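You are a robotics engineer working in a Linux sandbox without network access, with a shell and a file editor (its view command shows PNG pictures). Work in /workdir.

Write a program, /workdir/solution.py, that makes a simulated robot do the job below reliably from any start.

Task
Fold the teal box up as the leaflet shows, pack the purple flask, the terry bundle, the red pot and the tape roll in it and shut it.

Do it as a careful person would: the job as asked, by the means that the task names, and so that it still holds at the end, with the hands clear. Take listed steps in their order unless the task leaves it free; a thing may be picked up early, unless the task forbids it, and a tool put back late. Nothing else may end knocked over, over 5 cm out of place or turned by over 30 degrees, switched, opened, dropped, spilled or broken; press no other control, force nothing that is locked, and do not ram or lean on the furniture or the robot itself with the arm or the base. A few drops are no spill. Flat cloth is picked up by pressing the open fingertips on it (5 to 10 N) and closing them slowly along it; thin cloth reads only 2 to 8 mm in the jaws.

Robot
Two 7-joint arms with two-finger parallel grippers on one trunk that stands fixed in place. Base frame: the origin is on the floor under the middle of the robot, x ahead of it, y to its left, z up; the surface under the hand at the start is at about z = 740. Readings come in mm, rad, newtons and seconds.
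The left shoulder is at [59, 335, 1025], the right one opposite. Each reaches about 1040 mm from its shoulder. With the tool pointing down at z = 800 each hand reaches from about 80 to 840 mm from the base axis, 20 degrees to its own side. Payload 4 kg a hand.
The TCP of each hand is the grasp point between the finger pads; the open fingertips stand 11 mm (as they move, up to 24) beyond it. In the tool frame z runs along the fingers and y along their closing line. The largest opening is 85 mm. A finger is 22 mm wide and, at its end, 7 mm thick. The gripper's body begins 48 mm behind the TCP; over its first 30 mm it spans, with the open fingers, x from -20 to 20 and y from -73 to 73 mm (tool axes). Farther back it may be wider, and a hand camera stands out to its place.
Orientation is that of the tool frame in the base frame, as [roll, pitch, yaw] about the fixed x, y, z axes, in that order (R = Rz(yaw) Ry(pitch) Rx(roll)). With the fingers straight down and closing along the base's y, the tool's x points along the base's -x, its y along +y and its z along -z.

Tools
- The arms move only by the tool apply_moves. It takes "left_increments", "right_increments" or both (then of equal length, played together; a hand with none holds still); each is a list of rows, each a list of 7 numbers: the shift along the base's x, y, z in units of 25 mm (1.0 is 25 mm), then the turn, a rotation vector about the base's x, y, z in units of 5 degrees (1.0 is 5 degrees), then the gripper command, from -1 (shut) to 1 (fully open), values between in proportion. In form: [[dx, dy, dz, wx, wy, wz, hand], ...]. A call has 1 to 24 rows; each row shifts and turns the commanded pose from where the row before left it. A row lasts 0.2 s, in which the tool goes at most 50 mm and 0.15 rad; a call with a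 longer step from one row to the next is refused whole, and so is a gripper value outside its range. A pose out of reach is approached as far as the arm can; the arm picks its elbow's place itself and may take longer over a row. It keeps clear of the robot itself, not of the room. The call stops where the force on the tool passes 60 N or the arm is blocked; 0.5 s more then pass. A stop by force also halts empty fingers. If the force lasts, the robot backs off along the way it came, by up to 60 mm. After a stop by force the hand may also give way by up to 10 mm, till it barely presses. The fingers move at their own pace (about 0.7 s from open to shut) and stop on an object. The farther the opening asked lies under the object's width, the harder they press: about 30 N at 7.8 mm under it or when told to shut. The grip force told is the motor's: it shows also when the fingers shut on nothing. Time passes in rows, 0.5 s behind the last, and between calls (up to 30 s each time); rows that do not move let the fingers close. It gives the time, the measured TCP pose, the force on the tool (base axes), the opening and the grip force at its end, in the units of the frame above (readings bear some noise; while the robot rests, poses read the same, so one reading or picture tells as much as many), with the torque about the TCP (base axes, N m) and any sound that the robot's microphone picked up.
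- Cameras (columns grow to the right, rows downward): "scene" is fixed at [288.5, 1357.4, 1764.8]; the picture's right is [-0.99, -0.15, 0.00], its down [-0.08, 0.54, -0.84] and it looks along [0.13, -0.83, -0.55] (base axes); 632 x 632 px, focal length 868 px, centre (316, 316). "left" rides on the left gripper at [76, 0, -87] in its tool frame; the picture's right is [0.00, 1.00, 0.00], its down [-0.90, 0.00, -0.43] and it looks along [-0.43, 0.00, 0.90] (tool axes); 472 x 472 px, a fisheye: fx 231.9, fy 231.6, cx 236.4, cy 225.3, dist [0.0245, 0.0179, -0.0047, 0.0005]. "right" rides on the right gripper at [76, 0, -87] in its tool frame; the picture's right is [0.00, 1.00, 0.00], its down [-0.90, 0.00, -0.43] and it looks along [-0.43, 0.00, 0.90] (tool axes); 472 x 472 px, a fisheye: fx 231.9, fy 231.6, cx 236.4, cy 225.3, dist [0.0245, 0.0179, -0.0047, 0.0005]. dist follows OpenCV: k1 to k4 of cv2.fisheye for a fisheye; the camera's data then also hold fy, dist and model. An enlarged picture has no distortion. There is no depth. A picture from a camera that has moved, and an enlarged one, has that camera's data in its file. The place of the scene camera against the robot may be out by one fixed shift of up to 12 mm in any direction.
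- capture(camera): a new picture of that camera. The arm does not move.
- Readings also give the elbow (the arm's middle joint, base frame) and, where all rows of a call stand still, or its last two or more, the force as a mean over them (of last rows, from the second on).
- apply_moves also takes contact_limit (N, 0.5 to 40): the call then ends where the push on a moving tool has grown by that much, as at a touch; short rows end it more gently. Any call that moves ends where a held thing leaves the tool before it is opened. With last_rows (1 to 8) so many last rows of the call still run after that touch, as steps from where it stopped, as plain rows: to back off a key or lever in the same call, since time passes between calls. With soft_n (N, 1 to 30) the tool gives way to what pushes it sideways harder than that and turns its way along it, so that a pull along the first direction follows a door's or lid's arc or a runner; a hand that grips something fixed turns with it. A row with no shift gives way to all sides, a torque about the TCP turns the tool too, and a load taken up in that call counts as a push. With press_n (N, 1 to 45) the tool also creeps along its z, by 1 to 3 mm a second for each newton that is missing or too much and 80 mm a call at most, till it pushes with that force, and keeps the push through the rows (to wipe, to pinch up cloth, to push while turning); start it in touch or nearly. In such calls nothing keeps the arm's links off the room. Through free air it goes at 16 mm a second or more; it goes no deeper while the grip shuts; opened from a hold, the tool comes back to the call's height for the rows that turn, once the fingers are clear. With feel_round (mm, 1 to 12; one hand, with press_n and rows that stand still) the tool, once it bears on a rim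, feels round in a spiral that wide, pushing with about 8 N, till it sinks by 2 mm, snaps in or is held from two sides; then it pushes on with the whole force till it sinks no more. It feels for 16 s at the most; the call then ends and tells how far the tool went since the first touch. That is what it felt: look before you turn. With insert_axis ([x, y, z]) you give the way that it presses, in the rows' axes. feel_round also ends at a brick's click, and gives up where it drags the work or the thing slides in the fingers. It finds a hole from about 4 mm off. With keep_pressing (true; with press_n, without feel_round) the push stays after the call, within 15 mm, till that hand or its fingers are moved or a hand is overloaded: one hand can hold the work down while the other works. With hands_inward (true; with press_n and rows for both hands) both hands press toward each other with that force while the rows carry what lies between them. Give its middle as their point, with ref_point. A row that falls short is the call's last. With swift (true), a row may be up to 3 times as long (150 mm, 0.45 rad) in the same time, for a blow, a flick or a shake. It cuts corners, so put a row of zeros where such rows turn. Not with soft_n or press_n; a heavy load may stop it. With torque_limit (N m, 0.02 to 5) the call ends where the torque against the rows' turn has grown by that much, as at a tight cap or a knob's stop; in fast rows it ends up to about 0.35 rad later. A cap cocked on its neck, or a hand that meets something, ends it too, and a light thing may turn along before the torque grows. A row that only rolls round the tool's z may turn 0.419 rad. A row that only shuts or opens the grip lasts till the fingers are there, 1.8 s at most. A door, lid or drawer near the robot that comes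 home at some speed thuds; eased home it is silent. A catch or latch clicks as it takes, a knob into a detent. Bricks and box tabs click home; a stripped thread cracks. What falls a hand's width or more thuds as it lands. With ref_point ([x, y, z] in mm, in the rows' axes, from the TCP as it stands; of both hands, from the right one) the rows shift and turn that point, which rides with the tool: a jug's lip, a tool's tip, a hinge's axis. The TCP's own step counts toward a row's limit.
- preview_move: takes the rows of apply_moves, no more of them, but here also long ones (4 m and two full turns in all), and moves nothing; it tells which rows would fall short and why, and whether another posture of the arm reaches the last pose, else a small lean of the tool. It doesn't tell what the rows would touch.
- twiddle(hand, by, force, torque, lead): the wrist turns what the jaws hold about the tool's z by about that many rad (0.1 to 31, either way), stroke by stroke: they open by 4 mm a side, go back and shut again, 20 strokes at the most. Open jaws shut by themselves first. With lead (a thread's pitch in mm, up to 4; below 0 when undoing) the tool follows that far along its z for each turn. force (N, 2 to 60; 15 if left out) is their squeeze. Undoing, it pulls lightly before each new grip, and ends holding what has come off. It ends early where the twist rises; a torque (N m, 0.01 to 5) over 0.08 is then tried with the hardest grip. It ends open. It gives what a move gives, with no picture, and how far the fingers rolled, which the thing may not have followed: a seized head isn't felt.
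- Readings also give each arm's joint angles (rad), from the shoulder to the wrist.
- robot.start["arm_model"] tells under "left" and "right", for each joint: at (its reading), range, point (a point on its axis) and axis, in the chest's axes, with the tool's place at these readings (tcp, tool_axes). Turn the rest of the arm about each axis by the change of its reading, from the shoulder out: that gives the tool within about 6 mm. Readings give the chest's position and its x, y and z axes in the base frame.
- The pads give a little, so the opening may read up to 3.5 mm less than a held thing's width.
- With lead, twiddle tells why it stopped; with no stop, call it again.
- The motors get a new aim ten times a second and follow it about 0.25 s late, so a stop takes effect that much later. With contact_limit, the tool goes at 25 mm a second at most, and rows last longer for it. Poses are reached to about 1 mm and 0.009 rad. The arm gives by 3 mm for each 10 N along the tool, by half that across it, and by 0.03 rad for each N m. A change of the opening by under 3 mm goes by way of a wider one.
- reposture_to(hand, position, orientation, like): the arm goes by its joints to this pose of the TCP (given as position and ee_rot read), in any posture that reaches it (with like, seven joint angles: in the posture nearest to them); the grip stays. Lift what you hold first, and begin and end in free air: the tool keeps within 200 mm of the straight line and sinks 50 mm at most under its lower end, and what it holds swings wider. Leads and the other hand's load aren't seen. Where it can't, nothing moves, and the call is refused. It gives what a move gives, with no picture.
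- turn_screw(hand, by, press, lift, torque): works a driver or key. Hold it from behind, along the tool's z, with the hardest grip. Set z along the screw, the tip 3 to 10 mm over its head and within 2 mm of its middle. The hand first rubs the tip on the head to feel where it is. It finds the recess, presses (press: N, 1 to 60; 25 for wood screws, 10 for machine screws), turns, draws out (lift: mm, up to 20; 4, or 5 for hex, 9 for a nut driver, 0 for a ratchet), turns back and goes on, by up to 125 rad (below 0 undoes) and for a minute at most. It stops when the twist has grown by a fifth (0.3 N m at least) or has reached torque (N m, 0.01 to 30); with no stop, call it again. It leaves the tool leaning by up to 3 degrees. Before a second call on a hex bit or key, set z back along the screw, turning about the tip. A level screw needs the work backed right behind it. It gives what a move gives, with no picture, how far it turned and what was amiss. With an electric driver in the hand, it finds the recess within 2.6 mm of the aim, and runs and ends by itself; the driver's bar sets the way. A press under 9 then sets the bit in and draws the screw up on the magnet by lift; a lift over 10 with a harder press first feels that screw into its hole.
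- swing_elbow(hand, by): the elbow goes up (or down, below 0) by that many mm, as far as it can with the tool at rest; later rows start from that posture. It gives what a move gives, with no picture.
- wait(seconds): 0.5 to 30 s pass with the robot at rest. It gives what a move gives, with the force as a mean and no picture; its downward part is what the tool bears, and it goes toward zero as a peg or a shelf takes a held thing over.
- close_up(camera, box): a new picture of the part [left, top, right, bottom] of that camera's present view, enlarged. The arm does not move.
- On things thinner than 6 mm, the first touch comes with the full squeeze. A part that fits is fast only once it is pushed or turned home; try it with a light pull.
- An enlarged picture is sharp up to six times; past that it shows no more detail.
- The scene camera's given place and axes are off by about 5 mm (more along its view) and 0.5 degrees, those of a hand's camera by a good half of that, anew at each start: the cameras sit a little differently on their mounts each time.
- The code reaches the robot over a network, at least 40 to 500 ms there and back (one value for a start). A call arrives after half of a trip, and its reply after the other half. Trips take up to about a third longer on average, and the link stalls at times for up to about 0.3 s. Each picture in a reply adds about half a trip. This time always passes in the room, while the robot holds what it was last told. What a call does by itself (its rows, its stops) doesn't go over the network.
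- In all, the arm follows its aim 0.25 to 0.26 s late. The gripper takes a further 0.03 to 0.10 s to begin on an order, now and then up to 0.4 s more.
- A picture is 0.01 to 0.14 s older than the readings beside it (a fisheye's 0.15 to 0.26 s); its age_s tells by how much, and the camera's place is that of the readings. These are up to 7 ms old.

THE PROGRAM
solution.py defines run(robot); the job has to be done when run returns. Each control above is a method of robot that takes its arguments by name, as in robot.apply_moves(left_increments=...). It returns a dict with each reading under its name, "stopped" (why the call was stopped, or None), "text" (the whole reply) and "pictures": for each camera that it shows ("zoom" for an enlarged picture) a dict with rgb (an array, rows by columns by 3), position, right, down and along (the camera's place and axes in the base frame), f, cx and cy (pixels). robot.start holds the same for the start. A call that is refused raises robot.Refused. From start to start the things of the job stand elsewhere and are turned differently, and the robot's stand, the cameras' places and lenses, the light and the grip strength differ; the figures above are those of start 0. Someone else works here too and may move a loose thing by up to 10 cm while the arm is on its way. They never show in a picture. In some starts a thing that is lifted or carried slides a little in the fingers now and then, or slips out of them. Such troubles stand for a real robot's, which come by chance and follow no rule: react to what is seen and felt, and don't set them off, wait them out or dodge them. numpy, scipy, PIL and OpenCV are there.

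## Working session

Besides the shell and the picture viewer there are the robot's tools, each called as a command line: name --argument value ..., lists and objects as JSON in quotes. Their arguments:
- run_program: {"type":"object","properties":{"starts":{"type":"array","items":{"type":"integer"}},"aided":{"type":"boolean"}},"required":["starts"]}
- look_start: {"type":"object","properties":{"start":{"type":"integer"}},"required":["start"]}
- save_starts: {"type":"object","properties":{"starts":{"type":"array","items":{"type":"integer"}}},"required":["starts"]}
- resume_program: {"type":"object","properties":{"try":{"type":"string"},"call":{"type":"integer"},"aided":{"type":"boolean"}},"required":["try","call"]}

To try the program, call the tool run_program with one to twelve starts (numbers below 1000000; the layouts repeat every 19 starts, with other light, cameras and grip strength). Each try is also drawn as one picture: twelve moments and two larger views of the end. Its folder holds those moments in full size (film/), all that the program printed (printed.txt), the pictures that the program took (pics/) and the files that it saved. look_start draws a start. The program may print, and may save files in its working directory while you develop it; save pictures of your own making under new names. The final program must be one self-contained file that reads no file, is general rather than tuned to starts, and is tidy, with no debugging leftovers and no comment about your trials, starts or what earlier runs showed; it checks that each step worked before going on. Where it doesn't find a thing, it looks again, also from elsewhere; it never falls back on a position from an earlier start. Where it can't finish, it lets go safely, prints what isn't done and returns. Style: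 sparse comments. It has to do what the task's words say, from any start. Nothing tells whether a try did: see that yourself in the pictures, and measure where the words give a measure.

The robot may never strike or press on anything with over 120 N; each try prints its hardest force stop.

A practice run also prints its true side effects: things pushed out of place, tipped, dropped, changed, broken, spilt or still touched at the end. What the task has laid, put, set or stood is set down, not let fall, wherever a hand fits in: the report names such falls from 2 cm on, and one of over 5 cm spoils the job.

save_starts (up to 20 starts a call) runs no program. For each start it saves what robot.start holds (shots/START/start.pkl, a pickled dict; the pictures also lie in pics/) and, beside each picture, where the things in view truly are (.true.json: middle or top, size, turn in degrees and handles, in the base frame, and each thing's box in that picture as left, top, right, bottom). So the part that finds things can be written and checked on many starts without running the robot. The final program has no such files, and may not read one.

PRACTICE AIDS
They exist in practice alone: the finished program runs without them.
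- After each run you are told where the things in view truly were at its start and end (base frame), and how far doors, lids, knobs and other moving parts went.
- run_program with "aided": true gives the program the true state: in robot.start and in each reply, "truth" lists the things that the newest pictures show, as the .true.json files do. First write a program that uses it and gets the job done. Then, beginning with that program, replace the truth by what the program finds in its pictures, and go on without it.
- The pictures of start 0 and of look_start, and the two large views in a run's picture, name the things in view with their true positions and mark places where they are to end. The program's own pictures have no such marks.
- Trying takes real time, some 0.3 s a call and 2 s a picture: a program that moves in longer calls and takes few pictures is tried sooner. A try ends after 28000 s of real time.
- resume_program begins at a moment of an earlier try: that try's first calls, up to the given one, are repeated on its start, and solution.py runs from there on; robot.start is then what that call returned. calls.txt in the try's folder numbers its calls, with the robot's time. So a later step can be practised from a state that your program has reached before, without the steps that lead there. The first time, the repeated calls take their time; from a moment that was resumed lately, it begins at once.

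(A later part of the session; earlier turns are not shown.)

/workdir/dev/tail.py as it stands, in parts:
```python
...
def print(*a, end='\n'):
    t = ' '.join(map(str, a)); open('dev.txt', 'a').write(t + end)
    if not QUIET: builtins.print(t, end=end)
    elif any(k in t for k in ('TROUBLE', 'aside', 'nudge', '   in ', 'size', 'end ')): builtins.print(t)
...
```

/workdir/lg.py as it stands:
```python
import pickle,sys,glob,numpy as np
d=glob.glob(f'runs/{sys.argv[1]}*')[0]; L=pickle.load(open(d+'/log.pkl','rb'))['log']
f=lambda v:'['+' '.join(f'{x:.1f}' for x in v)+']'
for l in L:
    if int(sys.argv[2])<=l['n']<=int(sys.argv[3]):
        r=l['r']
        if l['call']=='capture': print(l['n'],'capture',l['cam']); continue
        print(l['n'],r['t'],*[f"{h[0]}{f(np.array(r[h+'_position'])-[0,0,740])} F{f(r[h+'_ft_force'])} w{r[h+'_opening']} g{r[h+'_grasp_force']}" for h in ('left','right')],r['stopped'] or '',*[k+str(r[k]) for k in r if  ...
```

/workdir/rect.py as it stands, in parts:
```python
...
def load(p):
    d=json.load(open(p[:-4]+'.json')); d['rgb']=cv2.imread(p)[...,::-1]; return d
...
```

```bash
cd /workdir && python3 lg.py 070_start315 238 260; cat src/b_see.py; ls runs/070_start315/pics | tail -20
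```

```text
238 486.5 l[480.7 -88.3 55.3] F[-1.0 0.7 2.6] w9.3 g40.6 r[386.3 -499.8 270.9] F[-0.2 0.3 0.0] w49.8 g0.0 
239 capture right
240 489.9 l[480.6 -88.3 55.3] F[-0.6 -0.1 1.1] w9.3 g41.0 r[432.2 -537.8 185.6] F[0.2 0.3 -0.7] w70.6 g0.1 
241 492.9 l[482.7 -63.7 50.8] F[-0.4 0.9 2.2] w9.3 g40.4 r[432.2 -537.8 185.8] F[0.3 0.5 -0.8] w70.6 g0.0 
242 494.5 l[482.9 -64.0 50.8] F[0.7 -0.5 1.2] w9.3 g41.1 r[435.8 -481.5 165.5] F[-0.2 -1.3 0.1] w70.6 g0.1 
243 495.9 l[482.8 -64.0 50.8] F[0.1 -0.3 1.0] w9.3 g40.7 r[435.2 -489.3 168.5] F[-0.4 -1.6 -0.2] w2.8 g35.3 
244 498.5 l[481.0 -88.3 55.4] F[-1.2 1.5 2.0] w9.3 g40.8 r[437.6 -475.8 152.7] F[0.0 -1.6 1.2] w2.8 g35.8 
245 503.9 l[480.4 -89.1 55.5] F[0.4 0.7 2.2] w9.3 g40.5 r[459.8 -262.2 265.2] F[-0.7 0.0 -0.1] w3.2 g35.6 
246 505.9 l[480.4 -89.1 55.5] F[-0.2 0.1 2.1] w9.3 g41.1 r[459.8 -262.2 265.2] F[0.2 -0.2 0.9] w3.2 g35.8 
247 507.1 l[480.3 -89.2 55.5] F[0.7 0.2 2.6] w9.3 g41.3 r[458.4 -262.6 263.8] F[1.0 -0.3 -0.3] w43.8 g0.8 
248 508.3 l[480.6 -90.1 53.5] F[-0.8 -0.3 0.1] w44.3 g0.3 r[458.4 -262.6 263.7] F[0.2 0.4 0.3] w43.8 g0.2 
249 509.5 l[480.7 -91.4 54.8] F[-0.4 0.6 0.4] w32.4 g0.2 r[458.4 -262.6 263.8] F[0.3 -1.1 0.5] w43.8 g0.1 
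250 510.5 l[480.1 -92.2 68.4] F[-0.7 -0.4 -0.2] w32.4 g0.2 r[458.4 -262.6 263.8] F[-0.9 -2.0 1.1] w43.8 g0.7 
251 511.7 l[480.3 -91.5 153.0] F[-0.3 0.6 0.0] w32.4 g0.0 r[458.4 -262.5 263.7] F[-0.9 -0.4 -0.2] w43.8 g0.0 
252 512.8 l[480.0 -91.7 152.3] F[-0.3 0.4 0.8] w32.4 g0.1 r[458.4 -262.5 263.8] F[-0.1 0.2 0.1] w43.8 g0.1 
253 515.8 l[471.7 56.6 185.2] F[-1.1 -0.7 0.2] w0.0 g31.3 r[470.7 -573.3 263.8] F[0.2 -0.8 0.7] w0.1 g32.6 
254 516.9 l[471.8 56.7 185.3] F[0.1 0.7 -0.2] w0.0 g31.2 r[470.8 -572.8 264.0] F[0.9 0.8 0.0] w0.1 g32.5 
255 capture left
256 capture right
257 518.6 l[469.9 57.3 185.4] F[-0.1 0.4 0.4] w0.0 g31.3 r[471.5 -572.3 265.0] F[-0.3 0.1 0.6] w0.1 g33.2 
258 520.7 l[479.2 -88.2 123.4] F[0.4 0.2 -0.3] w32.4 g0.0 r[471.5 -572.3 265.0] F[-0.5 0.1 -0.3] w0.1 g32.7 
259 524.1 l[479.9 -87.4 52.5] F[-0.6 -0.4 -0.4] w32.4 g0.0 r[471.4 -572.3 265.0] F[0.1 -0.5 0.1] w0.1 g32.9 
260 525.9 l[479.9 -87.3 53.8] F[0.2 -0.2 0.1] w0.0 g29.4 r[471.5 -572.3 265.0] F[0.9 0.1 0.0] w0.1 g33.1 
# ---------------------------------------------------------------- seeing

def chroma(rgb):
    logs = np.log(rgb + 6)
    return logs[..., 0] - logs[..., 1], logs[..., 1] - logs[..., 2]


class Camera:
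    """What is learnt about a hand's camera: the error of its mount and the colour it gives the table."""

    def __init__(self, picture):
        self.error = np.zeros(6)
        rgb = cv2.blur(picture['rgb'].astype(np.float32), (5, 5))
        red, yellow = chroma(rgb)
        wood = (red + yellow > .25) & (yellow < .6) & (red > 0) & (rgb[..., 1] > 45)
        self.wood = np.median(red[wood]), np.median(yellow[wood])


class View:
    """A hand camera's picture, with its colours measured against the table's."""

    def __init__(self, camera, picture, opening):
        self.error, self.picture = camera.error, picture
        self.axes = np.array([picture[k] for k in ('right', 'down', 'along')], float)
        rgb = cv2.GaussianBlur(picture['rgb'].astype(np.float32), (0, 0), .7)
        self.light = rgb.mean(2)
        self.red, self.yellow = np.array(chroma(rgb)) - np.reshape(camera.wood, (2, 1, 1))
        self.light[self.fingers(opening)] = 0
        self.teal = (self.red < -.55) & (self.yellow > -.4) & (self.light > 15)
        self.table = (np.hypot(self.red, self.yellow) < .14) & (self.light > 22)
        # Zero on wood and on dark things alike, so that half its height marks the card's edge.
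        self.card = rgb[..., 1] - rgb[..., 0] * np.exp(-camera.wood[0])
        self.votes = cv2.resize(self.teal.astype(np.float32) - self.table, None, fx=.5, fy=.5,
                                interpolation=cv2.INTER_AREA)

    @property
    def eye(self):
        return self.picture['position'] + self.error[:3] @ self.axes

    def project(self, points):
        c = self.picture
        d = (points - self.eye) @ self.axes.T @ spin(self.error[3:], 1)
        r = np.hypot(d[..., 0], d[..., 1]) + 1e-9
        t = np.minimum(np.arctan2(r, d[..., 2]), 1.6)
        t = t * np.polyval([*c['dist'][::-1], 1], t * t)
        return d[..., :2] * (t / r)[..., None] * (c['f'], c['fy']) + (c['cx'] - .5, c['cy'] - .5)

    @staticmethod
    def sample(image, pixels):
        pixels = pixels.astype(np.float32)
        return cv2.remap(image.astype(np.float32), pixels[..., 0], pixels[..., 1], cv2.INTER_LINEAR)

    def paint(self, outlines, scale=1.):
        mask = np.zeros(np.int32(np.multiply(self.light.shape, scale)), np.uint8)
        for outline in outlines:
            cv2.fillPoly(mask, [np.int32(((outline + .5) * scale - .5) * 16)], 1, shift=4)
        return mask

    def fingers(self, opening):
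        """The pixels that the camera's own gripper covers."""
        y, z = opening / 2, tip_length(opening)
        finger = [(9, y, z - 3), (9, y + 7, z - 3), (9, y + 14, z - 40), (9, y, z - 40)]
        links = [(14, y, z - 48), (8, y + 14, z - 38), (8, y + 26, z - 48),
                 (8, 68, -72), (20, 68, -85), (38, 0, -78), (20, 0, -64)]
        mount = np.array([(0, 1, 0), (-.9, 0, -.43), (-.43, 0, .9)]).T @ self.axes
        outlines = []
        for part, side in product((finger, links), (-1, 1)):
            points = np.vstack([along(part, 10) * (face, side, 1) for face in (-1, 1)]) - (76, 0, -87)
            outlines.append(cv2.convexHull(np.float32(self.project(self.eye + points @ mount)))[:, 0])
        return cv2.dilate(self.paint(outlines), np.ones((7, 7))) > 0

    def faces(self, frames):
        """The outline of the face that each panel turns to the camera, flat and in the picture."""
        flat, placed = {}, []
        for name, (_, hinge, _, outline) in PANELS.items():
            turn, shift = frames[name]
            flat[name] = outline + 1.5 * Z * np.sign((self.eye - turn @ hinge - shift) @ turn[:, 2])
            placed.append(flat[name] @ turn.T + shift)
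        ends = np.cumsum([len(p) for p in placed])[:-1]
        return flat, np.split(self.project(np.vstack(placed)), ends)

    def agreement(self, frames):
        """Teal less wood inside the box's silhouette."""
        return float((self.paint(self.faces(frames)[1], .5) * self.votes).sum())

    def rim(self, points):
        """How plainly a brown cut edge runs through these points, with teal on both sides of it."""
        line = self.project(points)
        run = line[-1] - line[0]
        across = line[:, None] + np.arange(-8, 9)[:, None] * run[::-1] * (1, -1) / np.linalg.norm(run)
        red = self.sample(self.red, across).mean(0)
        return red[7:10].max() - max(red[:4].mean(), red[-4:].mean())

    def edges(self, frames, reach):
        """Where the silhouette is found along its normals: (panel, points, pixels, normals)."""
        flat, outlines = self.faces(frames)
        mask = self.paint(outlines)
        steps = np.arange(-reach - 3, reach + 7.1, .5)
        found = []
        for (name, points), line in zip(flat.items(), outlines):
            ahead = np.roll(line, -1, 0)
            middle, run = (line + ahead) / 2, ahead - line
            normal = run[:, ::-1] * (1, -1) / (np.linalg.norm(run, axis=1)[:, None] + 1e-9)
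            normal *= np.sign(cv2.contourArea(line.astype(np.float32), True))
            clear = self.sample(mask, middle[:, None] + normal[:, None] * np.array([[2.5], [6.]])).max(1) < .1
            across = middle[:, None] + normal[:, None] * steps[:, None]
            teal, table, card = (self.sample(image, across) for image in (self.teal, self.table, self.card))
            hits = []
            for i in np.flatnonzero(clear):
                ends = [k for k in np.flatnonzero((teal[i, :-1] > .5) & (teal[i, 1:] <= .5))
                        if 6 <= k < len(steps) - 14 and teal[i, k - 6:k].min() > .5
                        and table[i, k + 4:k + 14].mean() > .5]
                if ends:
                    k = min(ends, key=lambda k: abs(steps[k]))
                    level = card[i, k - 6:k + 7] / card[i, k - 6:k - 3].mean()
                    offset = steps[k - 6] - .25 + .5 * np.clip(2 * level - .5, 0, 1).sum()
                    hits.append((i, offset))
            if hits:
                i, offset = np.array(hits).T
                i = i.astype(int)
                found.append((name, (points + np.roll(points, -1, 0))[i] / 2,
                              middle[i] + normal[i] * offset[:, None], normal[i]))
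        return found


def climb(score, start, step, rounds=4):
    """Pattern search for the highest score, halving the steps each round."""
    best, top = np.array(start, float), score(start)
    moves = np.diag(step)[np.nonzero(step)]
    moves = np.vstack([moves, -moves])
    for _ in range(rounds):
        for _ in range(12):
            scores = [score(best + m) for m in moves]
            if max(scores) <= top:
                break
            best, top = best + moves[np.argmax(scores)], max(scores)
        moves = moves / 2
    return best, top


def agreement(views, place, folds):
    frames = panel_frames(place, folds)
    return sum(view.agreement(frames) for view in views)


def search_box(views, folds, round_about, span):
    def score(place):
        return agreement(views, place, folds)

    grid = np.stack(np.meshgrid(*(np.linspace(-s, s, 5) for s in span)), -1).reshape(-1, 3) + round_about
    seeds = sorted(grid, key=score)[-3:]
    return max((climb(score, seed, (24, 24, 8)) for seed in seeds), key=lambda found: found[1])[0]


def fit_box(views, place, folds, loose=(), errors=()):
    """Fit the box's place, its `loose` folds and the camera `errors` (in place) to the silhouettes.

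    Returns the place, the folds, the place's standard deviations and the number of edge points that agree.
    """
    def unpack(x):
        for error, value in zip(errors, x[3 + len(loose):].reshape(-1, 6)):
            error[:] = value
        return panel_frames(x[:3], {**folds, **dict(zip(loose, x[3:]))})

    def misses(x, edges):
        frames = unpack(x)
        out = [np.zeros(0)]
        for view, found in zip(views, edges):
            if found:
                points = np.vstack([p @ frames[name][0].T + frames[name][1] for name, p, _, _ in found])
                pixels, normals = (np.vstack([f[k] for f in found]) for k in (2, 3))
                out.append(((view.project(points) - pixels) * normals).sum(1))
        return np.concatenate(out)

    prior = np.r_[place, [folds.get(name, 0.) for name in loose], np.zeros(6 * len(errors))]
    slack = np.r_[10, 10, 5, [8] * len(loose), [2, 2, 2, .25, .25, .25] * len(errors)]
    x = np.r_[prior[:3 + len(loose)], np.ravel(errors)]
    for reach in (12, 7, 4, 3, 3):
        edges = [view.edges(unpack(x), reach) for view in views]
        weight = 1 / np.hypot(1, misses(x, edges) * 5 / reach)
        fit = least_squares(lambda x: np.r_[misses(x, edges) * weight, (x - prior) / slack], x, max_nfev=4)
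        x = fit.x
    spread = np.sqrt(np.diag(np.linalg.inv(fit.jac.T @ fit.jac))[:3])
    return x[:3], {**folds, **dict(zip(loose, x[3:]))}, spread, int((abs(misses(x, edges)) < 1.2).sum())




def ear_angle(view, place, folds, su, sv):
    """The angle of an ear that stands over the blank, or 0 if its rim isn't seen there."""
    def plainness(angle):
        turn, shift = panel_frames(place, {**folds, ('ear', su, sv): angle})['ear', su, sv]
        return view.rim(np.linspace((133.2 * su, 102 * sv, 1.5), (133.2 * su, 126 * sv, 1.5), 24) @ turn.T + shift)

    angle = max(range(30, 140, 4), key=plainness)
    return float(angle) if plainness(angle) > .25 else 0.
271_right.json
271_right.png
280_right.json
280_right.png
297_left.json
297_left.png
298_right.json
298_right.png
308_left.json
308_left.png
309_right.json
309_right.png
318_left.json
318_left.png
319_right.json
319_right.png
329_left.json
329_left.png
330_right.json
330_right.png
```

```bash
cd /workdir && python3 lg.py 070_start308 440 470; tail -22 runs/070_start308/dev.txt; cat src/d_arms.py
```

```text
440 965.0 l[326.5 2.2 195.1] F[0.6 -0.8 0.2] w0.0 g31.5 r[440.2 -511.0 264.9] F[0.7 0.2 -0.5] w0.0 g31.2 
441 966.3 l[326.7 2.7 195.1] F[0.3 -0.2 -0.8] w0.0 g30.8 r[440.2 -511.0 264.8] F[1.0 -0.7 -0.3] w0.0 g31.4 
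442 capture left
443 capture right
444 970.1 l[284.9 -19.6 106.5] F[-0.4 -0.7 0.7] w32.2 g0.1 r[440.2 -510.9 264.9] F[0.7 -1.2 -0.3] w0.0 g30.6 
445 973.9 l[332.9 -20.8 54.4] F[0.3 1.5 0.9] w32.2 g0.1 r[440.2 -511.0 264.9] F[0.3 0.7 0.8] w0.0 g30.4 
446 975.9 l[333.2 -22.0 55.5] F[-0.4 -0.6 0.1] w9.7 g39.9 r[440.2 -511.0 264.9] F[-0.5 0.0 -1.0] w0.0 g30.7 
447 979.7 l[333.2 -22.1 55.6] F[-0.3 0.7 0.9] w9.7 g40.1 r[368.0 -413.3 76.8] F[0.5 0.1 -0.4] w0.0 g30.8 
448 983.4 l[333.1 -21.8 55.4] F[0.1 0.7 -1.1] w9.7 g39.2 r[385.4 -196.9 216.2] F[1.3 0.0 -0.7] w0.0 g31.0 
449 986.1 l[333.3 -19.6 55.4] F[-1.3 3.7 0.3] w9.7 g40.5 r[386.0 -192.7 81.7] F[-0.9 -9.9 18.8] w80.9 g10.9 
450 991.8 l[405.1 49.2 95.0] F[0.2 0.0 0.3] w0.3 g32.1 r[385.3 -189.3 75.6] F[-0.3 -0.8 1.6] w78.5 g1.0 
451 993.8 l[405.0 49.3 95.4] F[-0.4 -1.0 0.3] w0.3 g32.6 r[387.2 -180.7 61.9] F[-0.1 -1.2 1.8] w78.5 g0.6 
452 997.8 l[399.5 -28.6 83.5] F[0.6 1.3 0.0] w0.3 g32.0 r[387.5 -180.8 61.5] F[1.2 -1.3 -0.5] w77.7 g0.0 
453 999.6 l[399.3 -23.3 81.9] F[0.9 -0.3 0.3] w0.3 g32.1 r[386.9 -177.9 51.4] F[-0.2 0.1 -0.3] w78.1 g0.0 
454 1001.7 l[397.1 -59.5 110.1] F[0.2 -1.0 1.1] w0.3 g31.9 r[387.0 -178.1 51.5] F[0.2 0.1 0.1] w78.1 g0.0 
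455 1004.7 l[396.3 -52.6 75.3] F[-0.2 -0.2 0.4] w0.3 g32.3 r[386.2 -178.2 46.1] F[-0.7 -2.1 -0.1] w78.1 g0.1 
456 1007.3 l[396.4 -52.8 75.1] F[-1.1 0.0 -0.6] w0.3 g32.1 r[381.6 -228.9 146.2] F[-0.4 -0.2 -0.6] w78.1 g0.0 
457 1011.4 l[400.9 1.5 173.8] F[-0.3 -0.5 0.6] w0.3 g31.9 r[382.5 -229.0 146.2] F[-0.5 -0.2 0.0] w78.1 g0.0 
458 1014.6 l[401.0 1.2 173.6] F[-0.4 -0.2 0.1] w0.3 g31.8 r[440.3 -514.9 263.4] F[1.1 0.2 -0.5] w0.0 g32.8 
459 1018.4 l[398.6 -28.4 100.0] F[0.5 0.9 -0.3] w0.3 g32.0 r[440.3 -514.5 263.5] F[-0.7 -0.9 0.4] w0.0 g31.8 
460 1019.6 l[397.5 -27.3 87.9] F[1.3 0.6 1.0] w0.3 g32.3 r[440.4 -514.5 263.5] F[0.5 0.1 -0.3] w0.0 g31.9 
461 1021.1 l[397.6 -27.5 154.9] F[0.1 0.1 -0.5] w0.3 g32.2 r[440.4 -514.5 263.5] F[0.1 -0.2 -0.1] w0.0 g32.2 
462 1022.3 l[397.6 -27.5 154.8] F[-0.3 0.1 0.7] w0.3 g31.8 r[440.3 -514.5 263.5] F[0.6 0.0 -0.8] w0.0 g32.4 
463 1024.3 l[391.9 116.5 184.5] F[0.6 -0.4 0.0] w0.3 g32.1 r[439.9 -511.4 263.4] F[-0.5 0.1 -0.4] w0.0 g32.1 
464 1026.3 l[328.0 -0.3 193.0] F[0.5 -0.6 0.3] w0.3 g32.0 r[439.8 -511.4 263.4] F[-0.2 -0.3 -0.6] w0.0 g31.6 
465 1027.7 l[328.2 -1.1 193.0] F[-0.1 -0.4 -0.2] w0.3 g31.8 r[439.7 -511.6 263.3] F[-0.1 0.3 0.1] w0.0 g32.5 
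466 capture left
467 capture right
468 1030.1 l[328.2 -1.1 193.0] F[-0.6 -0.6 -1.2] w0.3 g32.2 r[439.8 -511.6 263.3] F[-0.1 -0.5 -0.3] w0.0 g31.7 
469 1032.3 l[328.2 -1.1 193.0] F[0.0 -1.2 0.5] w0.3 g32.2 r[439.7 -511.6 263.3] F[-0.4 0.7 0.3] w0.0 g32.2 
470 1034.5 l[393.1 119.7 185.0] F[0.2 0.0 -0.7] w0.3 g32.4 r[439.5 -513.4 265.2] F[0.5 -0.4 -0.3] w0.0 g31.9 
   drag [-102 25 0] got [-103 24 0] at [391 -111 -4]
   @292 est back=27 ERR[1.6 -0.9 -0.1] tilt0
   @295 est w+=8 ERR[2.0 -0.6 -0.3] tilt0
   @306 est w+=83 inner=96 flap=-17 ERR[2.1 -0.0 -0.4] tilt0
   @309 est back=25 ERR[2.1 -0.7 -0.4] tilt0
  TROUBLE flap INJ pinch_lid:1213 @ 311
   @322 est back=28 est flap=-10 w+=85 ERR[1.9 -1.8 -0.1] tilt0
   @329 est back=28 ERR[2.0 -0.1 -0.0] tilt0
   @332 est flap=-16 ERR[1.9 -0.2 -0.0] tilt0
   @343 est flap=60 flap=59 ERR[1.5 0.0 -0.1] tilt0
   @362 top=83
  TROUBLE pack the tape roll INJ put_in:1435 lift:1374 @ 401
   @408 ERR[1.1 -2.0 0.7] tilt0
   size tap [7 367 9] tilt 0 est pitch 0 err [1 -1 2]  gap 12
   in pur[-36 25 16] ter[35 -39 17] red[-23 -57 15] tap[27 41 12]
   @443 est back=25 est lid=2 ERR[1.7 -1.1 -0.3] tilt0
  TROUBLE shut the lid INJ hold:898 @ 460
  TROUBLE shut the lid the box is not in plain view @ 468 [1494, 1511, 1598]
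  TROUBLE shut the lid the box is not in plain view @ 475 [1494, 1511, 1598]
  TROUBLE shut the lid the box is not in plain view @ 482 [1494, 1511, 1598]
  TROUBLE shut the lid the box is not in plain view @ 489 [1494, 1511, 1598]
end 490 1063.2
# ---------------------------------------------------------------- moving

ORIGIN = (0., 0., 0.)
ROLL_RANGE = (-205, 135)
UPPER_ARM, FOREARM, WRIST_BEHIND_TIP = 421., 314., 333.
HOME_ROLL = {'left': -180, 'right': 180}
HOME_JOINTS = [-.3, .4, -.7, 1.7, .25, 1.2, 2.6]


def pose(u, v, z, az, lean=(0, 0), w=0, push=(0, 0, 0)):
    """A hand's pose: its fingertips, the side its camera is on, its lean, its opening, and the push (N) it gives."""
    return np.array([u, v, z, az, *lean, w, *push], float)


def raised(p, z):
    return np.r_[p[:2], z, p[3:7], 0, 0, 0]


def tool_axes(p):
    return spin((-p[5], p[4], 0), 1) @ spin(Z, p[3]) @ np.diag([1., -1., -1.])


def oriented(point, axes, az, w):
    """The pose with these tool axes, its roll taken nearest to `az`."""
    up = -axes[:, 2]
    lean = up[:2] * np.degrees(1 / np.sinc(np.arccos(min(up[2], 1.)) / np.pi))
    x = spin((-lean[1], lean[0], 0), -1) @ axes[:, 0]
    return pose(*point, az + (np.degrees(np.arctan2(x[1], x[0])) - az + 180) % 360 - 180, lean, w)


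def opened(p, w, back=0.):
    """The pose with this opening, drawn back along its fingers."""
    return np.r_[p[:3] - back * tool_axes(p)[:, 2], p[3:6], w, p[7:]]


def aside(p, y):
    """The pose shifted along the closing line of its fingers."""
    return np.r_[p[:3] + y * tool_axes(p)[:, 1], p[3:]]


def tcp(p):
    return p[:3] - tool_axes(p)[:, 2] * tip_length(p[6])


def increments(path):
    """The rows of apply_moves that lead through these poses."""
    return [np.r_[(tcp(b) - tcp(a)) / 25,
                  Rotation.from_matrix(tool_axes(b) @ tool_axes(a).T).as_rotvec(degrees=True) / 5,
                  np.clip(b[6] / 42.5 - 1, -1, 1)].round(5).tolist() for a, b in zip(path, path[1:])]


def hand_points(p):
    """Corners of the fingers, the knuckles, the body and the camera."""
    half = p[6] / 2
    corners = [(11, half + 7, 0), (-11, half + 7, 0), (11, half + 14, -24), (-11, half + 14, -24),
               (20, min(half + 26, 73), -51), (-20, min(half + 26, 73), -51), (100, 25, -95), (-58, 65, -100)]
    return np.array([(x, y * s, z) for x, y, z in corners for s in (-1, 1)]) @ tool_axes(p).T + p[:3]


def hand_gap(p, points):
    """How far these points stay from the fingers and from the space between them."""
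    x, y, z = ((points - p[:3]) @ tool_axes(p)).T
    gaps = np.maximum(abs(x) - np.interp(-z, (24, 51), (11, 20)),
                      abs(y) - p[6] / 2 - np.interp(-z, (0, 24, 51), (7, 14, 26)))
    return gaps[z < 3].min(initial=99)


class Arms:
    """Moves the hands through poses that are given in a frame lying on the table."""

    def __init__(self, robot):
        self.robot, self.now, self.model = robot, robot.start, robot.start['arm_model']
        self.clicks, self.stuck = 0, set()
        self.aim = {hand: np.r_[0, 0, 0, HOME_ROLL[hand], 0, 0, min(self.opening(hand), 85.)] for hand in HANDS}
        self.shoulder = {hand: np.add(self.model[hand]['point'][1], self.now['chest position']) for hand in HANDS}
        for hand in HANDS:
            self.resync(hand)

    def note(self, reply):
        self.now = reply
        self.clicks += str(reply.get('heard', '')).count('click')

    def wait(self, seconds):
        self.note(self.robot.wait(seconds=seconds))

    def opening(self, hand):
        return self.now[hand + '_opening']

    def force(self, hand, place=ORIGIN):
        return np.array(self.now.get(hand + '_mean force', self.now[hand + '_ft_force'])) @ spin(Z, place[2])

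    def measured(self, hand):
        axes = Rotation.from_euler('xyz', self.now[hand + '_ee_rot']).as_matrix()
        az, w = self.aim[hand][[3, 6]]
        return oriented(self.now[hand + '_position'] + axes[:, 2] * tip_length(w), axes, az, w)[:7]

    def resync(self, hand):
        self.aim[hand] = self.measured(hand)

    def repose(self, hand, x, y, z):
        """Bring the hand over this point in the posture that all the moves are planned for."""
        upright = self.shoulder[hand] + (300, 0, 50)
        for way in ([(x, y, TABLE + z)], [upright, (x, y, TABLE + z)]):
            try:
                for position in way:
                    self.note(self.robot.reposture_to(hand=hand, position=[float(c) for c in position],
                                                      orientation=[np.pi, 0., np.pi], like=HOME_JOINTS))
            except self.robot.Refused:
                continue
            finally:
                self.aim[hand][3] = HOME_ROLL[hand]
                self.resync(hand)
            if abs(np.subtract(self.now[hand + '_joint angles'], HOME_JOINTS)).max() < 1.8:
                self.stuck.discard(hand)
                return
        raise Trouble(f'the {hand} arm cannot take its working posture')

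    def where(self, hand, place=ORIGIN):
        """The measured fingertips with the commanded turn and opening."""
        aim = self.aim[hand]
        lean = np.r_[aim[4:6], 0] @ spin(Z, place[2])
        return pose(*from_base(place, self.measured(hand)[:3]), aim[3] - place[2], lean[:2], aim[6])

    def give(self, hand):
        """How far the fingertips give way for each newton, in the arm's present posture."""
        model, tip = self.model[hand], self.measured(hand)
        turn, shift, levers = np.eye(3), np.array(self.now['chest position'], float), []
        angles = self.now[hand + '_joint angles']
        for axis, point, zero, angle in zip(model['axis'], model['point'], model['at'], angles):
            levers.append(np.cross(turn @ axis, tip[:3] - turn @ point - shift))
            joint = spin(axis, np.degrees(angle - zero))
            turn, shift = turn @ joint, shift + turn @ (point - joint @ point)
        levers, z = np.array(levers), tool_axes(tip)[:, 2]
        return levers.T @ levers / 1e6 + .18 * np.eye(3) + .12 * np.outer(z, z)

    def move(self, place, step=30., still=0, touch=None, press=None, **ways):
        """Play each named hand's poses, then `still` rows at rest. With `touch` (N), tells whether it touched."""
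        turn, goals = spin(Z, place[2]), {}
        for hand, way in ways.items():
            give = self.give(hand) @ turn
            goals[hand] = [np.r_[to_base(place, p[:3]) + give @ p[7:], p[3] + place[2], turn[:2, :2] @ p[4:6], p[6]]
                           for p in np.atleast_2d(way)]
        limits = {key: force for key, force in (('contact_limit', touch), ('press_n', press)) if force}
        return self.play(goals, step, still, limits)

    def play(self, goals, step, still, limits):
        paths = {hand: [self.aim[hand]] for hand in goals}
        for i in range(max(map(len, goals.values())) + still):
            legs = {hand: (paths[hand][-1], way[min(i, len(way) - 1)]) for hand, way in goals.items()}
            count = max(max(np.linalg.norm(tcp(b) - tcp(a)) / step, np.linalg.norm(b[3:6] - a[3:6]) / 7.5)
                        for a, b in legs.values())
            for hand, (a, b) in legs.items():
                paths[hand] += list(np.linspace(a, b, max(int(np.ceil(count - 1e-6)), 1) + 1)[1:])
        total = min(map(len, paths.values())) - 1
        for first in range(0, total, 24):
            rows = {hand + '_increments': increments(path[first:first + 25]) for hand, path in paths.items()}
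            try:
                self.note(self.robot.apply_moves(**rows, **limits))
            except self.robot.Refused as refusal:
                raise Trouble(f'a move was refused: {refusal}')
            stop = self.now['stopped']
            slid = re.search(r'row (\d+).*left the tool', stop or '')
            last = min(first + (int(slid[1]) if slid else 24), total)
            self.aim.update({hand: path[last] for hand, path in paths.items()})
            halt = stop or next((key for key in self.now if 'out of reach' in key), None)
            if not halt:
                continue
            rest = {hand: [aim] for hand, aim in self.aim.items()}
            for hand in HANDS if stop else goals:
                self.resync(hand)
            if slid:
                # Card that slides between the fingers stops a call too; the caller checks what it holds.
                return self.play(rest | {hand: path[last:] for hand, path in paths.items()}, step, 0, limits)
            if stop and 'contact_limit' in limits:
                return True
            self.stuck.update(hand for hand in HANDS if halt.startswith(hand + ' hand out of reach'))
            raise Trouble(halt)
        return False
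```

```bash
cd /workdir && ls runs/070_start308/film; ls runs/070_start308/pics | tail -30; python3 lg.py 061_start400 0 1 2>&1 | head -3; ls runs | tail -20; for s in 301 303 304 306; do ls -d runs/070_start$s 2>/dev/null; done
```

```text
00_0s.png
01_56s.png
02_91s.png
03_135s.png
04_193s.png
05_274s.png
06_339s.png
07_468s.png
08_645s.png
09_837s.png
10_929s.png
11_1063s.png
466_left.json
466_left.png
469_left.json
469_left.png
472_left.json
472_left.png
477_left.json
477_left.png
489_left.json
489_left.png
493_left.json
493_left.png
494_right.json
494_right.png
518_left.json
518_left.png
519_right.json
519_right.png
526_left.json
526_left.png
527_right.json
527_right.png
533_left.json
533_left.png
534_right.json
534_right.png
540_left.json
540_left.png
541_right.json
541_right.png
Traceback (most recent call last):
  File "/workdir/lg.py", line 2, in <module>
    d=glob.glob(f'runs/{sys.argv[1]}*')[0]; L=pickle.load(open(d+'/log.pkl','rb'))['log']
061_start409
062_start409
063_start409
064_start409
065_start409
066_start409
067_start409
068_start409
069_start301
069_start302
069_start303
069_start306
069_start313
069_start314
070_start303
070_start306
070_start308
070_start310
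070_start314
070_start315
runs/070_start303
runs/070_start306
```

```bash
cd /workdir && python3 -c "
from PIL import Image
ps=['runs/070_start308/pics/493_left.png','runs/070_start308/pics/494_right.png','runs/070_start308/pics/518_left.png','runs/070_start308/pics/519_right.png']
W=Image.new('RGB',(1416,944))
for i,p in enumerate(ps): W.paste(Image.open(p),(472*(i%2),472*(i//2)))
W.paste(Image.open('runs/070_start308/film/11_1063s.png').resize((472,472)),(944,472))
W.paste(Image.open('runs/070_start308/film/10_929s.png').resize((472,472)),(944,0))
W.save('/tmp/a.png')"
for r in 070_start303 070_start306 070_start310 070_start314; do echo $r; python3 - <<EOF
import pickle,glob,numpy as np
L=pickle.load(open('runs/$r/log.pkl','rb'))['log']
f=lambda v:'['+' '.join(f'{x:.1f}' for x in v)+']'
for l in L[-60:]:
    if l['call']=='apply_moves' and l['r']['right_opening']>70 and l['r']['left_opening']>5 and l['r']['left_opening']<14:
        r=l['r'];print(l['n'],*[f"{h[0]}{f(np.array(r[h+'_position'])-[0,0,740])} F{f(r[h+'_ft_force'])} w{r[h+'_opening']} g{r[h+'_grasp_force']}" for h in ('left','right')])
EOF
done
```

```text
070_start303
518 l[363.1 -35.4 57.3] F[-0.4 1.6 0.0] w9.6 g37.7 r[404.9 -205.5 75.9] F[-0.4 -2.6 2.7] w78.3 g0.2
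070_start306
387 l[388.9 -14.8 53.5] F[-0.9 1.4 0.7] w9.3 g23.6 r[432.4 -184.7 75.6] F[0.3 -2.3 0.9] w78.7 g0.9
070_start310
461 l[324.4 -23.5 58.3] F[-1.1 2.9 0.2] w9.4 g21.9 r[381.5 -191.9 76.4] F[0.7 -0.9 2.8] w78.5 g1.4
479 l[329.2 -20.9 53.7] F[-0.9 0.5 0.6] w9.7 g21.6 r[380.4 -187.4 77.1] F[-0.2 -0.6 2.0] w79.1 g1.1
070_start314
425 l[332.6 -22.3 53.2] F[0.0 1.6 -0.1] w9.6 g32.4 r[384.3 -190.2 76.3] F[-0.4 -2.6 1.4] w78.4 g0.3
```

View /tmp/a.png

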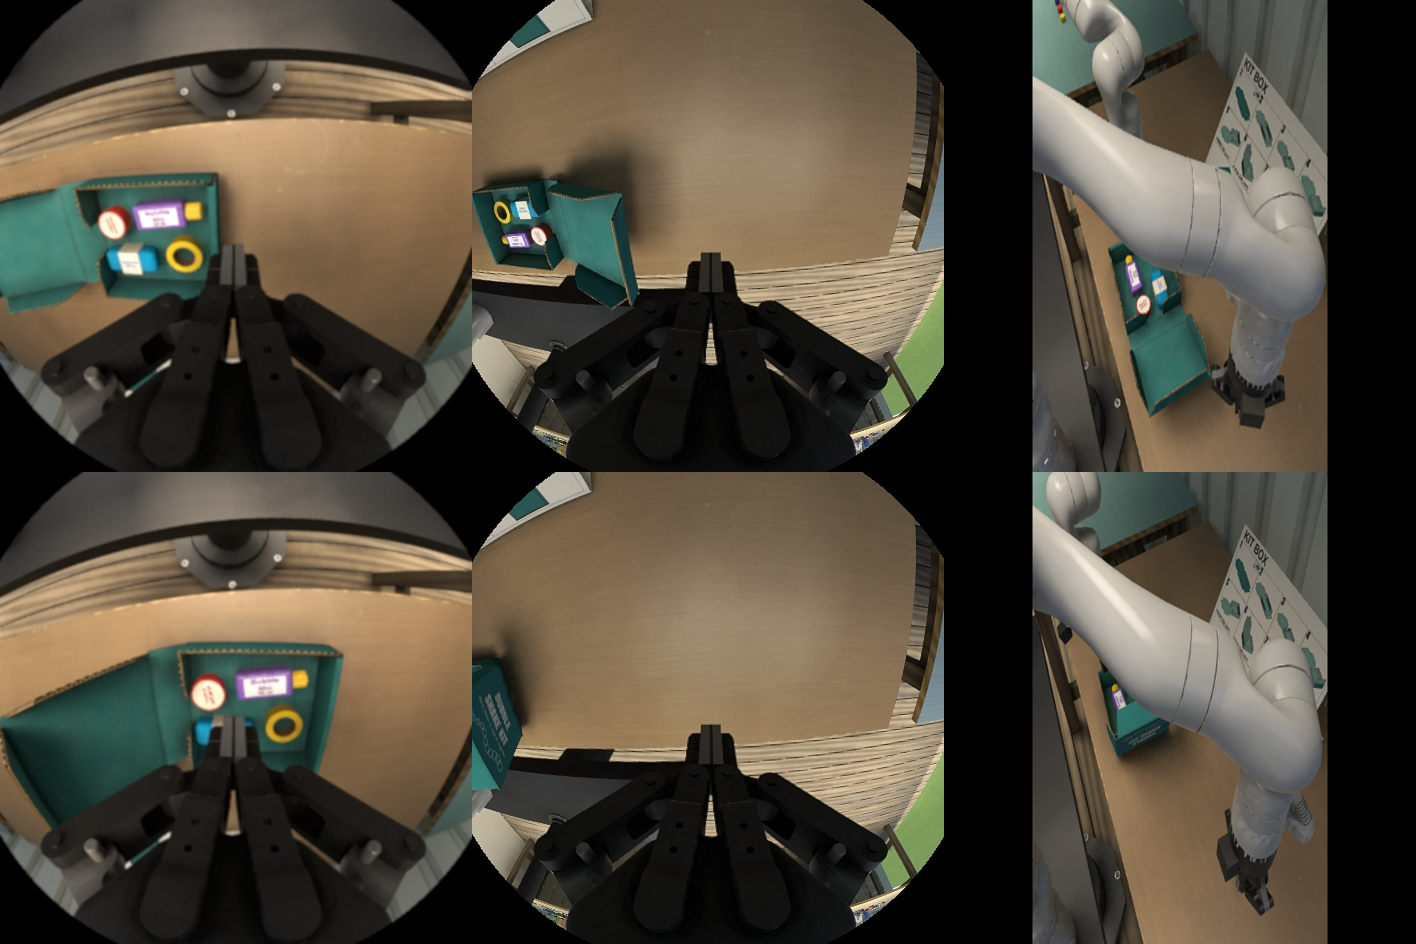

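```bash
cd /workdir && cat runs/070_start308/dev.txt | head -50; python3 -c "
from PIL import Image
a=Image.open('runs/070_start308/pics/493_left.png').crop((0,130,260,340)).resize((780,630),Image.LANCZOS)
b=Image.open('runs/070_start308/pics/494_right.png').crop((0,140,200,330)).resize((663,630),Image.LANCZOS)
W=Image.new('RGB',(1443,630)); W.paste(a,(0,0)); W.paste(b,(780,0)); W.save('/tmp/a.png')"; cat src/e_plan.py | head -80
```

```text
  TROUBLE near side INJ push_over:1026 @ 28
   @36 est s-=87 e--=-11 e-+=-11 s-=86
   drag [-41 -7 -4] got [-36 -7 -3] at [499 -127 -3]
  TROUBLE far side INJ side_stands:1029 stand_by:929 @ 64
   @71 est s+=85 e+-=-7 e++=-7 s+=85
   @85 e--=92 s-=84
   @95 e+-=90
   @105 ERR[0.7 1.7 -0.2] tilt0
   @112 e-+=88 ERR[0.5 1.8 -0.2] tilt0
   @115 ERR[0.6 2.0 -0.2] tilt0
  TROUBLE front ears INJ  @ 120
   @128 e++=87
   @135 ERR[1.0 1.6 -0.2] tilt0
   @138 ERR[2.0 1.5 0.1] tilt0
   @147 est front=1 ERR[1.6 1.0 -0.1] tilt0
   hold 33 grip 10 [1 10 4] [-1 0 0] [1 -0 -0]
   @157 est front=2 ERR[1.3 1.4 -0.2] tilt0
   hold 32 grip 12 [1 13 4] [1 4 2] [1 3 1]
   @167 est front=12 front=6 top=11
  TROUBLE front wall INJ latch_front:1148 roll_front:1118 @ 178
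   @187 est front=52 front=50 inner=15 top=41
   heard click, click call 205
   @214 est front=90 front=89 inner=92 e++=90 e-+=90 top=88 ERR[1.9 -0.2 -0.5] tilt0
   @222 est back=0 s+=89 s-=89 ERR[1.9 -0.4 -0.3] tilt0
   @234 est back=30 ERR[1.7 -0.8 -0.2] tilt0
   @237 est back=30 ERR[1.6 -0.9 -0.1] tilt0
  TROUBLE near wing INJ carry_lid:1217 @ 242
   @252 est back=28 est w-=66 flap=-11 w-=73 ERR[1.0 -2.2 0.0] tilt0
   @259 est back=27 inner=94 ERR[1.6 -0.6 -0.0] tilt0
   @262 est w-=73 ERR[1.4 -0.4 0.0] tilt0
  TROUBLE far wing INJ take_tray:1196 make_room:987 @ 267
   @274 est back=27 est w+=9 top=85 ERR[1.2 -2.2 -0.0] tilt0
   @285 ERR[2.4 -2.7 0.1] tilt0
   drag [-102 25 0] got [-103 24 0] at [391 -111 -4]
   @292 est back=27 ERR[1.6 -0.9 -0.1] tilt0
   @295 est w+=8 ERR[2.0 -0.6 -0.3] tilt0
   @306 est w+=83 inner=96 flap=-17 ERR[2.1 -0.0 -0.4] tilt0
   @309 est back=25 ERR[2.1 -0.7 -0.4] tilt0
  TROUBLE flap INJ pinch_lid:1213 @ 311
   @322 est back=28 est flap=-10 w+=85 ERR[1.9 -1.8 -0.1] tilt0
   @329 est back=28 ERR[2.0 -0.1 -0.0] tilt0
   @332 est flap=-16 ERR[1.9 -0.2 -0.0] tilt0
   @343 est flap=60 flap=59 ERR[1.5 0.0 -0.1] tilt0
   @362 top=83
  TROUBLE pack the tape roll INJ put_in:1435 lift:1374 @ 401
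   @408 ERR[1.1 -2.0 0.7] tilt0
   size tap [7 367 9] tilt 0 est pitch 0 err [1 -1 2]  gap 12
   in pur[-36 25 16] ter[35 -39 17] red[-23 -57 15] tap[27 41 12]
   @443 est back=25 est lid=2 ERR[1.7 -1.1 -0.3] tilt0
  TROUBLE shut the lid INJ hold:898 @ 460
# ---------------------------------------------------------------- where the box has to lie

class Crease:
    """A flat panel that shut fingers lift by its edge while the other hand holds the blank down."""

    def __init__(self, hinge, out, width, holder):
        self.hinge, self.out, self.width, self.holder = np.array(hinge, float), np.array(out, float), width, holder
        self.az = np.degrees(np.arctan2(out[1], out[0]))

    def finger(self, reach, z, inward=0., upward=0.):
        """A hand with the face of its shut fingers `reach` from the hinge."""
        return pose(*(self.hinge + self.out * (reach + 11)), z, self.az, push=(*(-inward * self.out), upward))


SIDES = {
    ('side', -1): Crease((-84, 40), (-1, 0), 51, pose(46, 40, 3, 0, (8, 20))),
    ('side', 1): Crease((84, 40), (1, 0), 51, pose(-46, 40, 3, -180, (-8, 20))),
}
FRONT = Crease((0, 89), (0, 1), 106, pose(0, 5, 7, -90, (0, -28)))
BACK_HOLD = pose(0, -35, 3, -90, (0, -15))
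FRONT_HOLD = pose(0, 40, 3, -180, (0, 20))
TAB_PRESS = pose(-55, 84, 57, -90, (-12, 0))
WALL_TOP = pose(0, 86, 55, -180)
TRAY_GRIP = pose(0, 86, 30, -180)
LOW_TRAY_GRIP = pose(-50, 86, 38, -180, (-43, 0))
CLEAR_OF_FLAP = pose(-81, 156, 81, -180, (-43, 0))
TIP, SAG = 27., 8.

# A panel of the lid is folded in the air: where the fingertips lie on the flat blank, the way that the hand comes
# from, the side of its camera, the angles of the back wall and the panel when folded, and the least that must stay.
Pinch = namedtuple('Pinch', 'point heading side folded least')
PINCHES = {
    ('wing', -1): Pinch((-108, -266), -116, -1, (35, 146), 72),
    ('wing', 1): Pinch((109, -267), -66, 1, (35, 146), 72),
    'flap': Pinch((0, -328), -88, 1, (18, 106), 42),
}


def pinching(name, back, angle=0., lid=0.):
    """The right hand holding a panel of the lid, with the back wall and the panel at these angles."""
    pinch = PINCHES[name]
    turn, shift = panel_frames(ORIGIN, {'back': back, 'lid': lid, name: angle})[name]
    x, z = np.r_[ray(pinch.heading + 90 * pinch.side), 0], -np.r_[ray(pinch.heading), 0]
    return oriented(turn @ (*pinch.point, 1.5) + shift - TABLE * Z, turn @ np.c_[x, np.cross(z, x), z], 90, 0)


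def tipped(p, angle):
    """The pose carried along as the box is tipped over its front edge."""
    turn, pivot = spin((-1, 0, 0), angle), np.array([0, 90., 0])
    return oriented(pivot + turn @ (p[:3] - pivot), turn @ tool_axes(p), p[3], p[6])


STEP_POSES = {
    **{name: [('left', side.holder), ('right', side.finger(side.width + 6, 0)), ('right', side.finger(-40, 15))]
       for name, side in SIDES.items()},
    'back ears': [('left', FRONT_HOLD)] + [('right', pose(u, -141, 11, -90, (0, -8), 10)) for u in (-130, 130)],
    'front ears': [('right', BACK_HOLD)] + [('left', pose(u, v, 11, 90, (0, 8), 10))
                                            for u, v in ((-130, 141), (130, 141), (80, 62))],
    'front wall': [('left', pose(0, 212, 0, 90)), ('left', pose(0, 60, 48, 90)), ('left', pose(48, 86, 13, 0, (8, 0)))],
    'back wall': [('left', TRAY_GRIP), ('right', opened(tipped(pinching('flap', -SAG), TIP), 70, 60))],
    **{name: [('left', TRAY_GRIP), ('right', opened(pinching(name, 31), 50, 45))]
       + [('right', pinching(name, *angles)) for angles in np.linspace((31, 0), pinch.folded, 7)]
       for name, pinch in PINCHES.items()},
    'lid': [('right', pose(0, -350, 240, 0, (0, -45))), ('right', pose(0, -345, 70, 0, (0, -55))),
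            ('left', opened(LOW_TRAY_GRIP, 32, 70)), ('left', CLEAR_OF_FLAP), ('left', pose(40, -50, 5, -90, w=50))],
}
BEFORE_LATCH = [*SIDES, 'back ears', 'front ears', 'front wall']
AFTER_LATCH = ['back wall', *PINCHES, 'lid']
PLACES = np.mgrid[320.:640:6, -280.:61:17, -24.:17:4].reshape(3, -1).T


def carry(places, points):
    """Box points in the base frame, for many places at once."""
    points = np.atleast_2d(points)
    flat = points[:, :2] @ [1, 1j] * np.exp(1j * np.radians(places[:, 2:])) + places[:, :1] + 1j * places[:, 1:2]
    return np.stack([flat.real, flat.imag, 0 * flat.real + points[:, 2] + TABLE], -1)


def discs(name, place):
    """Centres and radius of the discs that cover a thing."""
```

View /tmp/a.png

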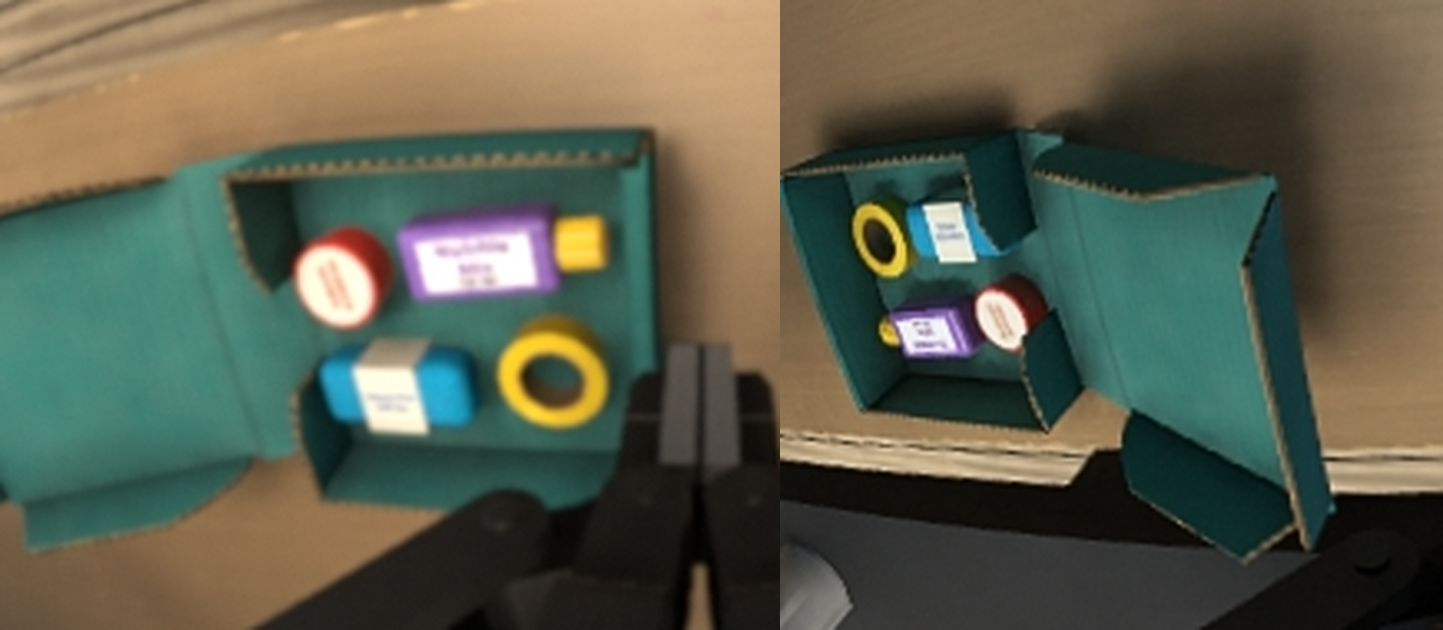

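```bash
cd /workdir && cat replay.py; cat mk.py; cat dev/x_inject.py; grep -ho "est w[-+]=[0-9]*" runs/0[56]*/dev.txt runs/070*/dev.txt | sed 's/est //' | awk -F= '$2>40' | sort | uniq -c; grep -ho "est flap=[0-9]*" runs/0[56]*/dev.txt runs/070*/dev.txt | sort | uniq -c
```

```text
import pickle,json,glob,os,sys,time
exec(''.join(open(f).read() for f in sorted(glob.glob('/workdir/src/[a-f]_*.py'))))
def load(run):
    d=glob.glob(f'/workdir/runs/{run}*')[0]; P=pickle.load(open(d+'/log.pkl','rb')); st=pickle.loads(P['marks']['end'][1]); cams={}
    for h,c in st['cameras'].items(): cams[h]=Camera.__new__(Camera); cams[h].__dict__=c
    w={h:85 for h in HANDS}
    for l in P['log']:
        w={h:l['r'].get(h+'_opening',w[h]) for h in HANDS}; l['w']=w.get(l['cam'])
    caps=[l for l in P['log'] if l['call']=='capture']; fs=[f for f in sorted(glob.glob(d+'/pics/*.png')) if not os.path.basename(f).startswith('000')]
    fs=fs[-len(caps):]
    for l,f in zip(caps,fs):
        assert l['cam'] in f,(l['cam'],f)
        def view(f=f,l=l):
            p={k:(np.array(v) if isinstance(v,list) else v) for k,v in json.load(open(f[:-4]+'.json')).items()}; p['rgb']=cv2.imread(f)[...,::-1].copy(); return View(cams[l['cam']],p,l['w'])
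        l['view']=view; l['file']=f
    return caps
def overlay(v,frames,k=2):
    im=cv2.resize(v.picture['rgb'][...,::-1].copy(),None,fx=k,fy=k,interpolation=cv2.INTER_CUBIC)
    for o in v.faces(frames)[1]: cv2.polylines(im,[np.int32(((o+.5)*k-.5)*16)],True,(0,255,255),1,cv2.LINE_AA,4)
    for f in v.edges(frames,3):
        for p in f[2]: cv2.circle(im,tuple(np.int32(((p+.5)*k-.5)*16)),24,(0,0,255),-1,cv2.LINE_AA,4)
    return im
"""mk.py [from=RUN:title] [last=title] [tries=n] [exp=file]"""
import sys,glob,pickle,base64,zlib,py_compile
o=dict(a.split('=',1) for a in sys.argv[1:]); src=''.join(open(f).read() for f in sorted(glob.glob('/workdir/src/[a-f]_*.py')))
state='';first='';n=0
if 'from' in o:
    run,key=o['from'].split(':'); d=glob.glob(f'/workdir/runs/{run}*')[0]; M=pickle.load(open(d+'/log.pkl','rb'))['marks']
    first=[k for k in M if key in k][0]; n,st=M[first]; state=base64.b64encode(zlib.compress(st)).decode(); print('resume',d.split('/')[-1],n,first)
src+=f"N0={n}; QUIET={o.get('quiet',1)}; STATE={state!r}; FIRST={o.get('first',first)!r}; LAST={o.get('last','')!r}; TRIES={o.get('tries',2)}; TRACE={o.get('trace','')!r}; TSTEP={o.get('tstep','')!r}\n"+open('/workdir/dev/tail.py').read()
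if 'exp' in o: src+=open(o['exp']).read()
open('/workdir/solution.py','w').write(src); py_compile.compile('/workdir/solution.py',doraise=True)
def experiment(job):
    rng=np.random.default_rng(int(abs(job.robot.start['left_ft_force'][0]*1000+job.robot.start['right_ft_force'][1]*77+job.robot.start['left_position'][0]*10))+SEED)
    orig=Arms.move; st=dict(k=0,n=0)
    def move(s,*a,**kw):
        r=orig(s,*a,**kw); st['n']+=1
        if st['n']==st['k']:
            fr=[f for f in traceback.extract_stack() if f.lineno<1600 and f.filename.endswith('solution.py') and f.name not in('move','run','experiment')]
            raise Trouble('INJ '+' '.join(f'{f.name}:{f.lineno}' for f in fr[1:3]))
        return r
    Arms.move=move
    N={'side':22,'ears':22,'front wall':38,'back wall':16,'wing':9,'flap':7,'pack':14,'shut':22,'look':1}
    for title,step,args in job.steps():
        job.mark(title); job.title=title; n=next(v for k,v in N.items() if k in title)
        st.update(n=0,k=int(rng.integers(n//3+1,n+1)) if rng.random()<P.get(next(k for k in N if k in title),.5) else 0)
        for attempt in range(5):
            try: step(*args,attempt); break
            except Trouble as e:
                st['k']=0
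                print('  TROUBLE',title.replace('fold the ',''),str(e)[:90],'@',job.robot.n,*([] if 'INJ' in str(e) else [[f.lineno for f in traceback.extract_tb(e.__traceback__)[1:4]]]))
                try: job.back_off()
                except Trouble as e: print('  TROUBLE back_off',str(e)[:80]); job.back_off()
                job.mark(title+f' again{attempt}')
        else: return
        st['k']=0
SEED=2; P={'look':0,'front wall':1,'shut':1,'pack':.25,'flap':1,'wing':.8,'back wall':.8}
      3 w+=81
      5 w+=82
     17 w+=83
      2 w+=84
      1 w-=56
      1 w-=66
      1 w-=73
      1 w-=83
      9 w-=84
     13 w-=85
      3 w-=86
      5 est flap=
      1 est flap=39
      1 est flap=52
      1 est flap=54
      2 est flap=57
      3 est flap=58
      4 est flap=59
     11 est flap=60
      4 est flap=61
      1 est flap=97
```

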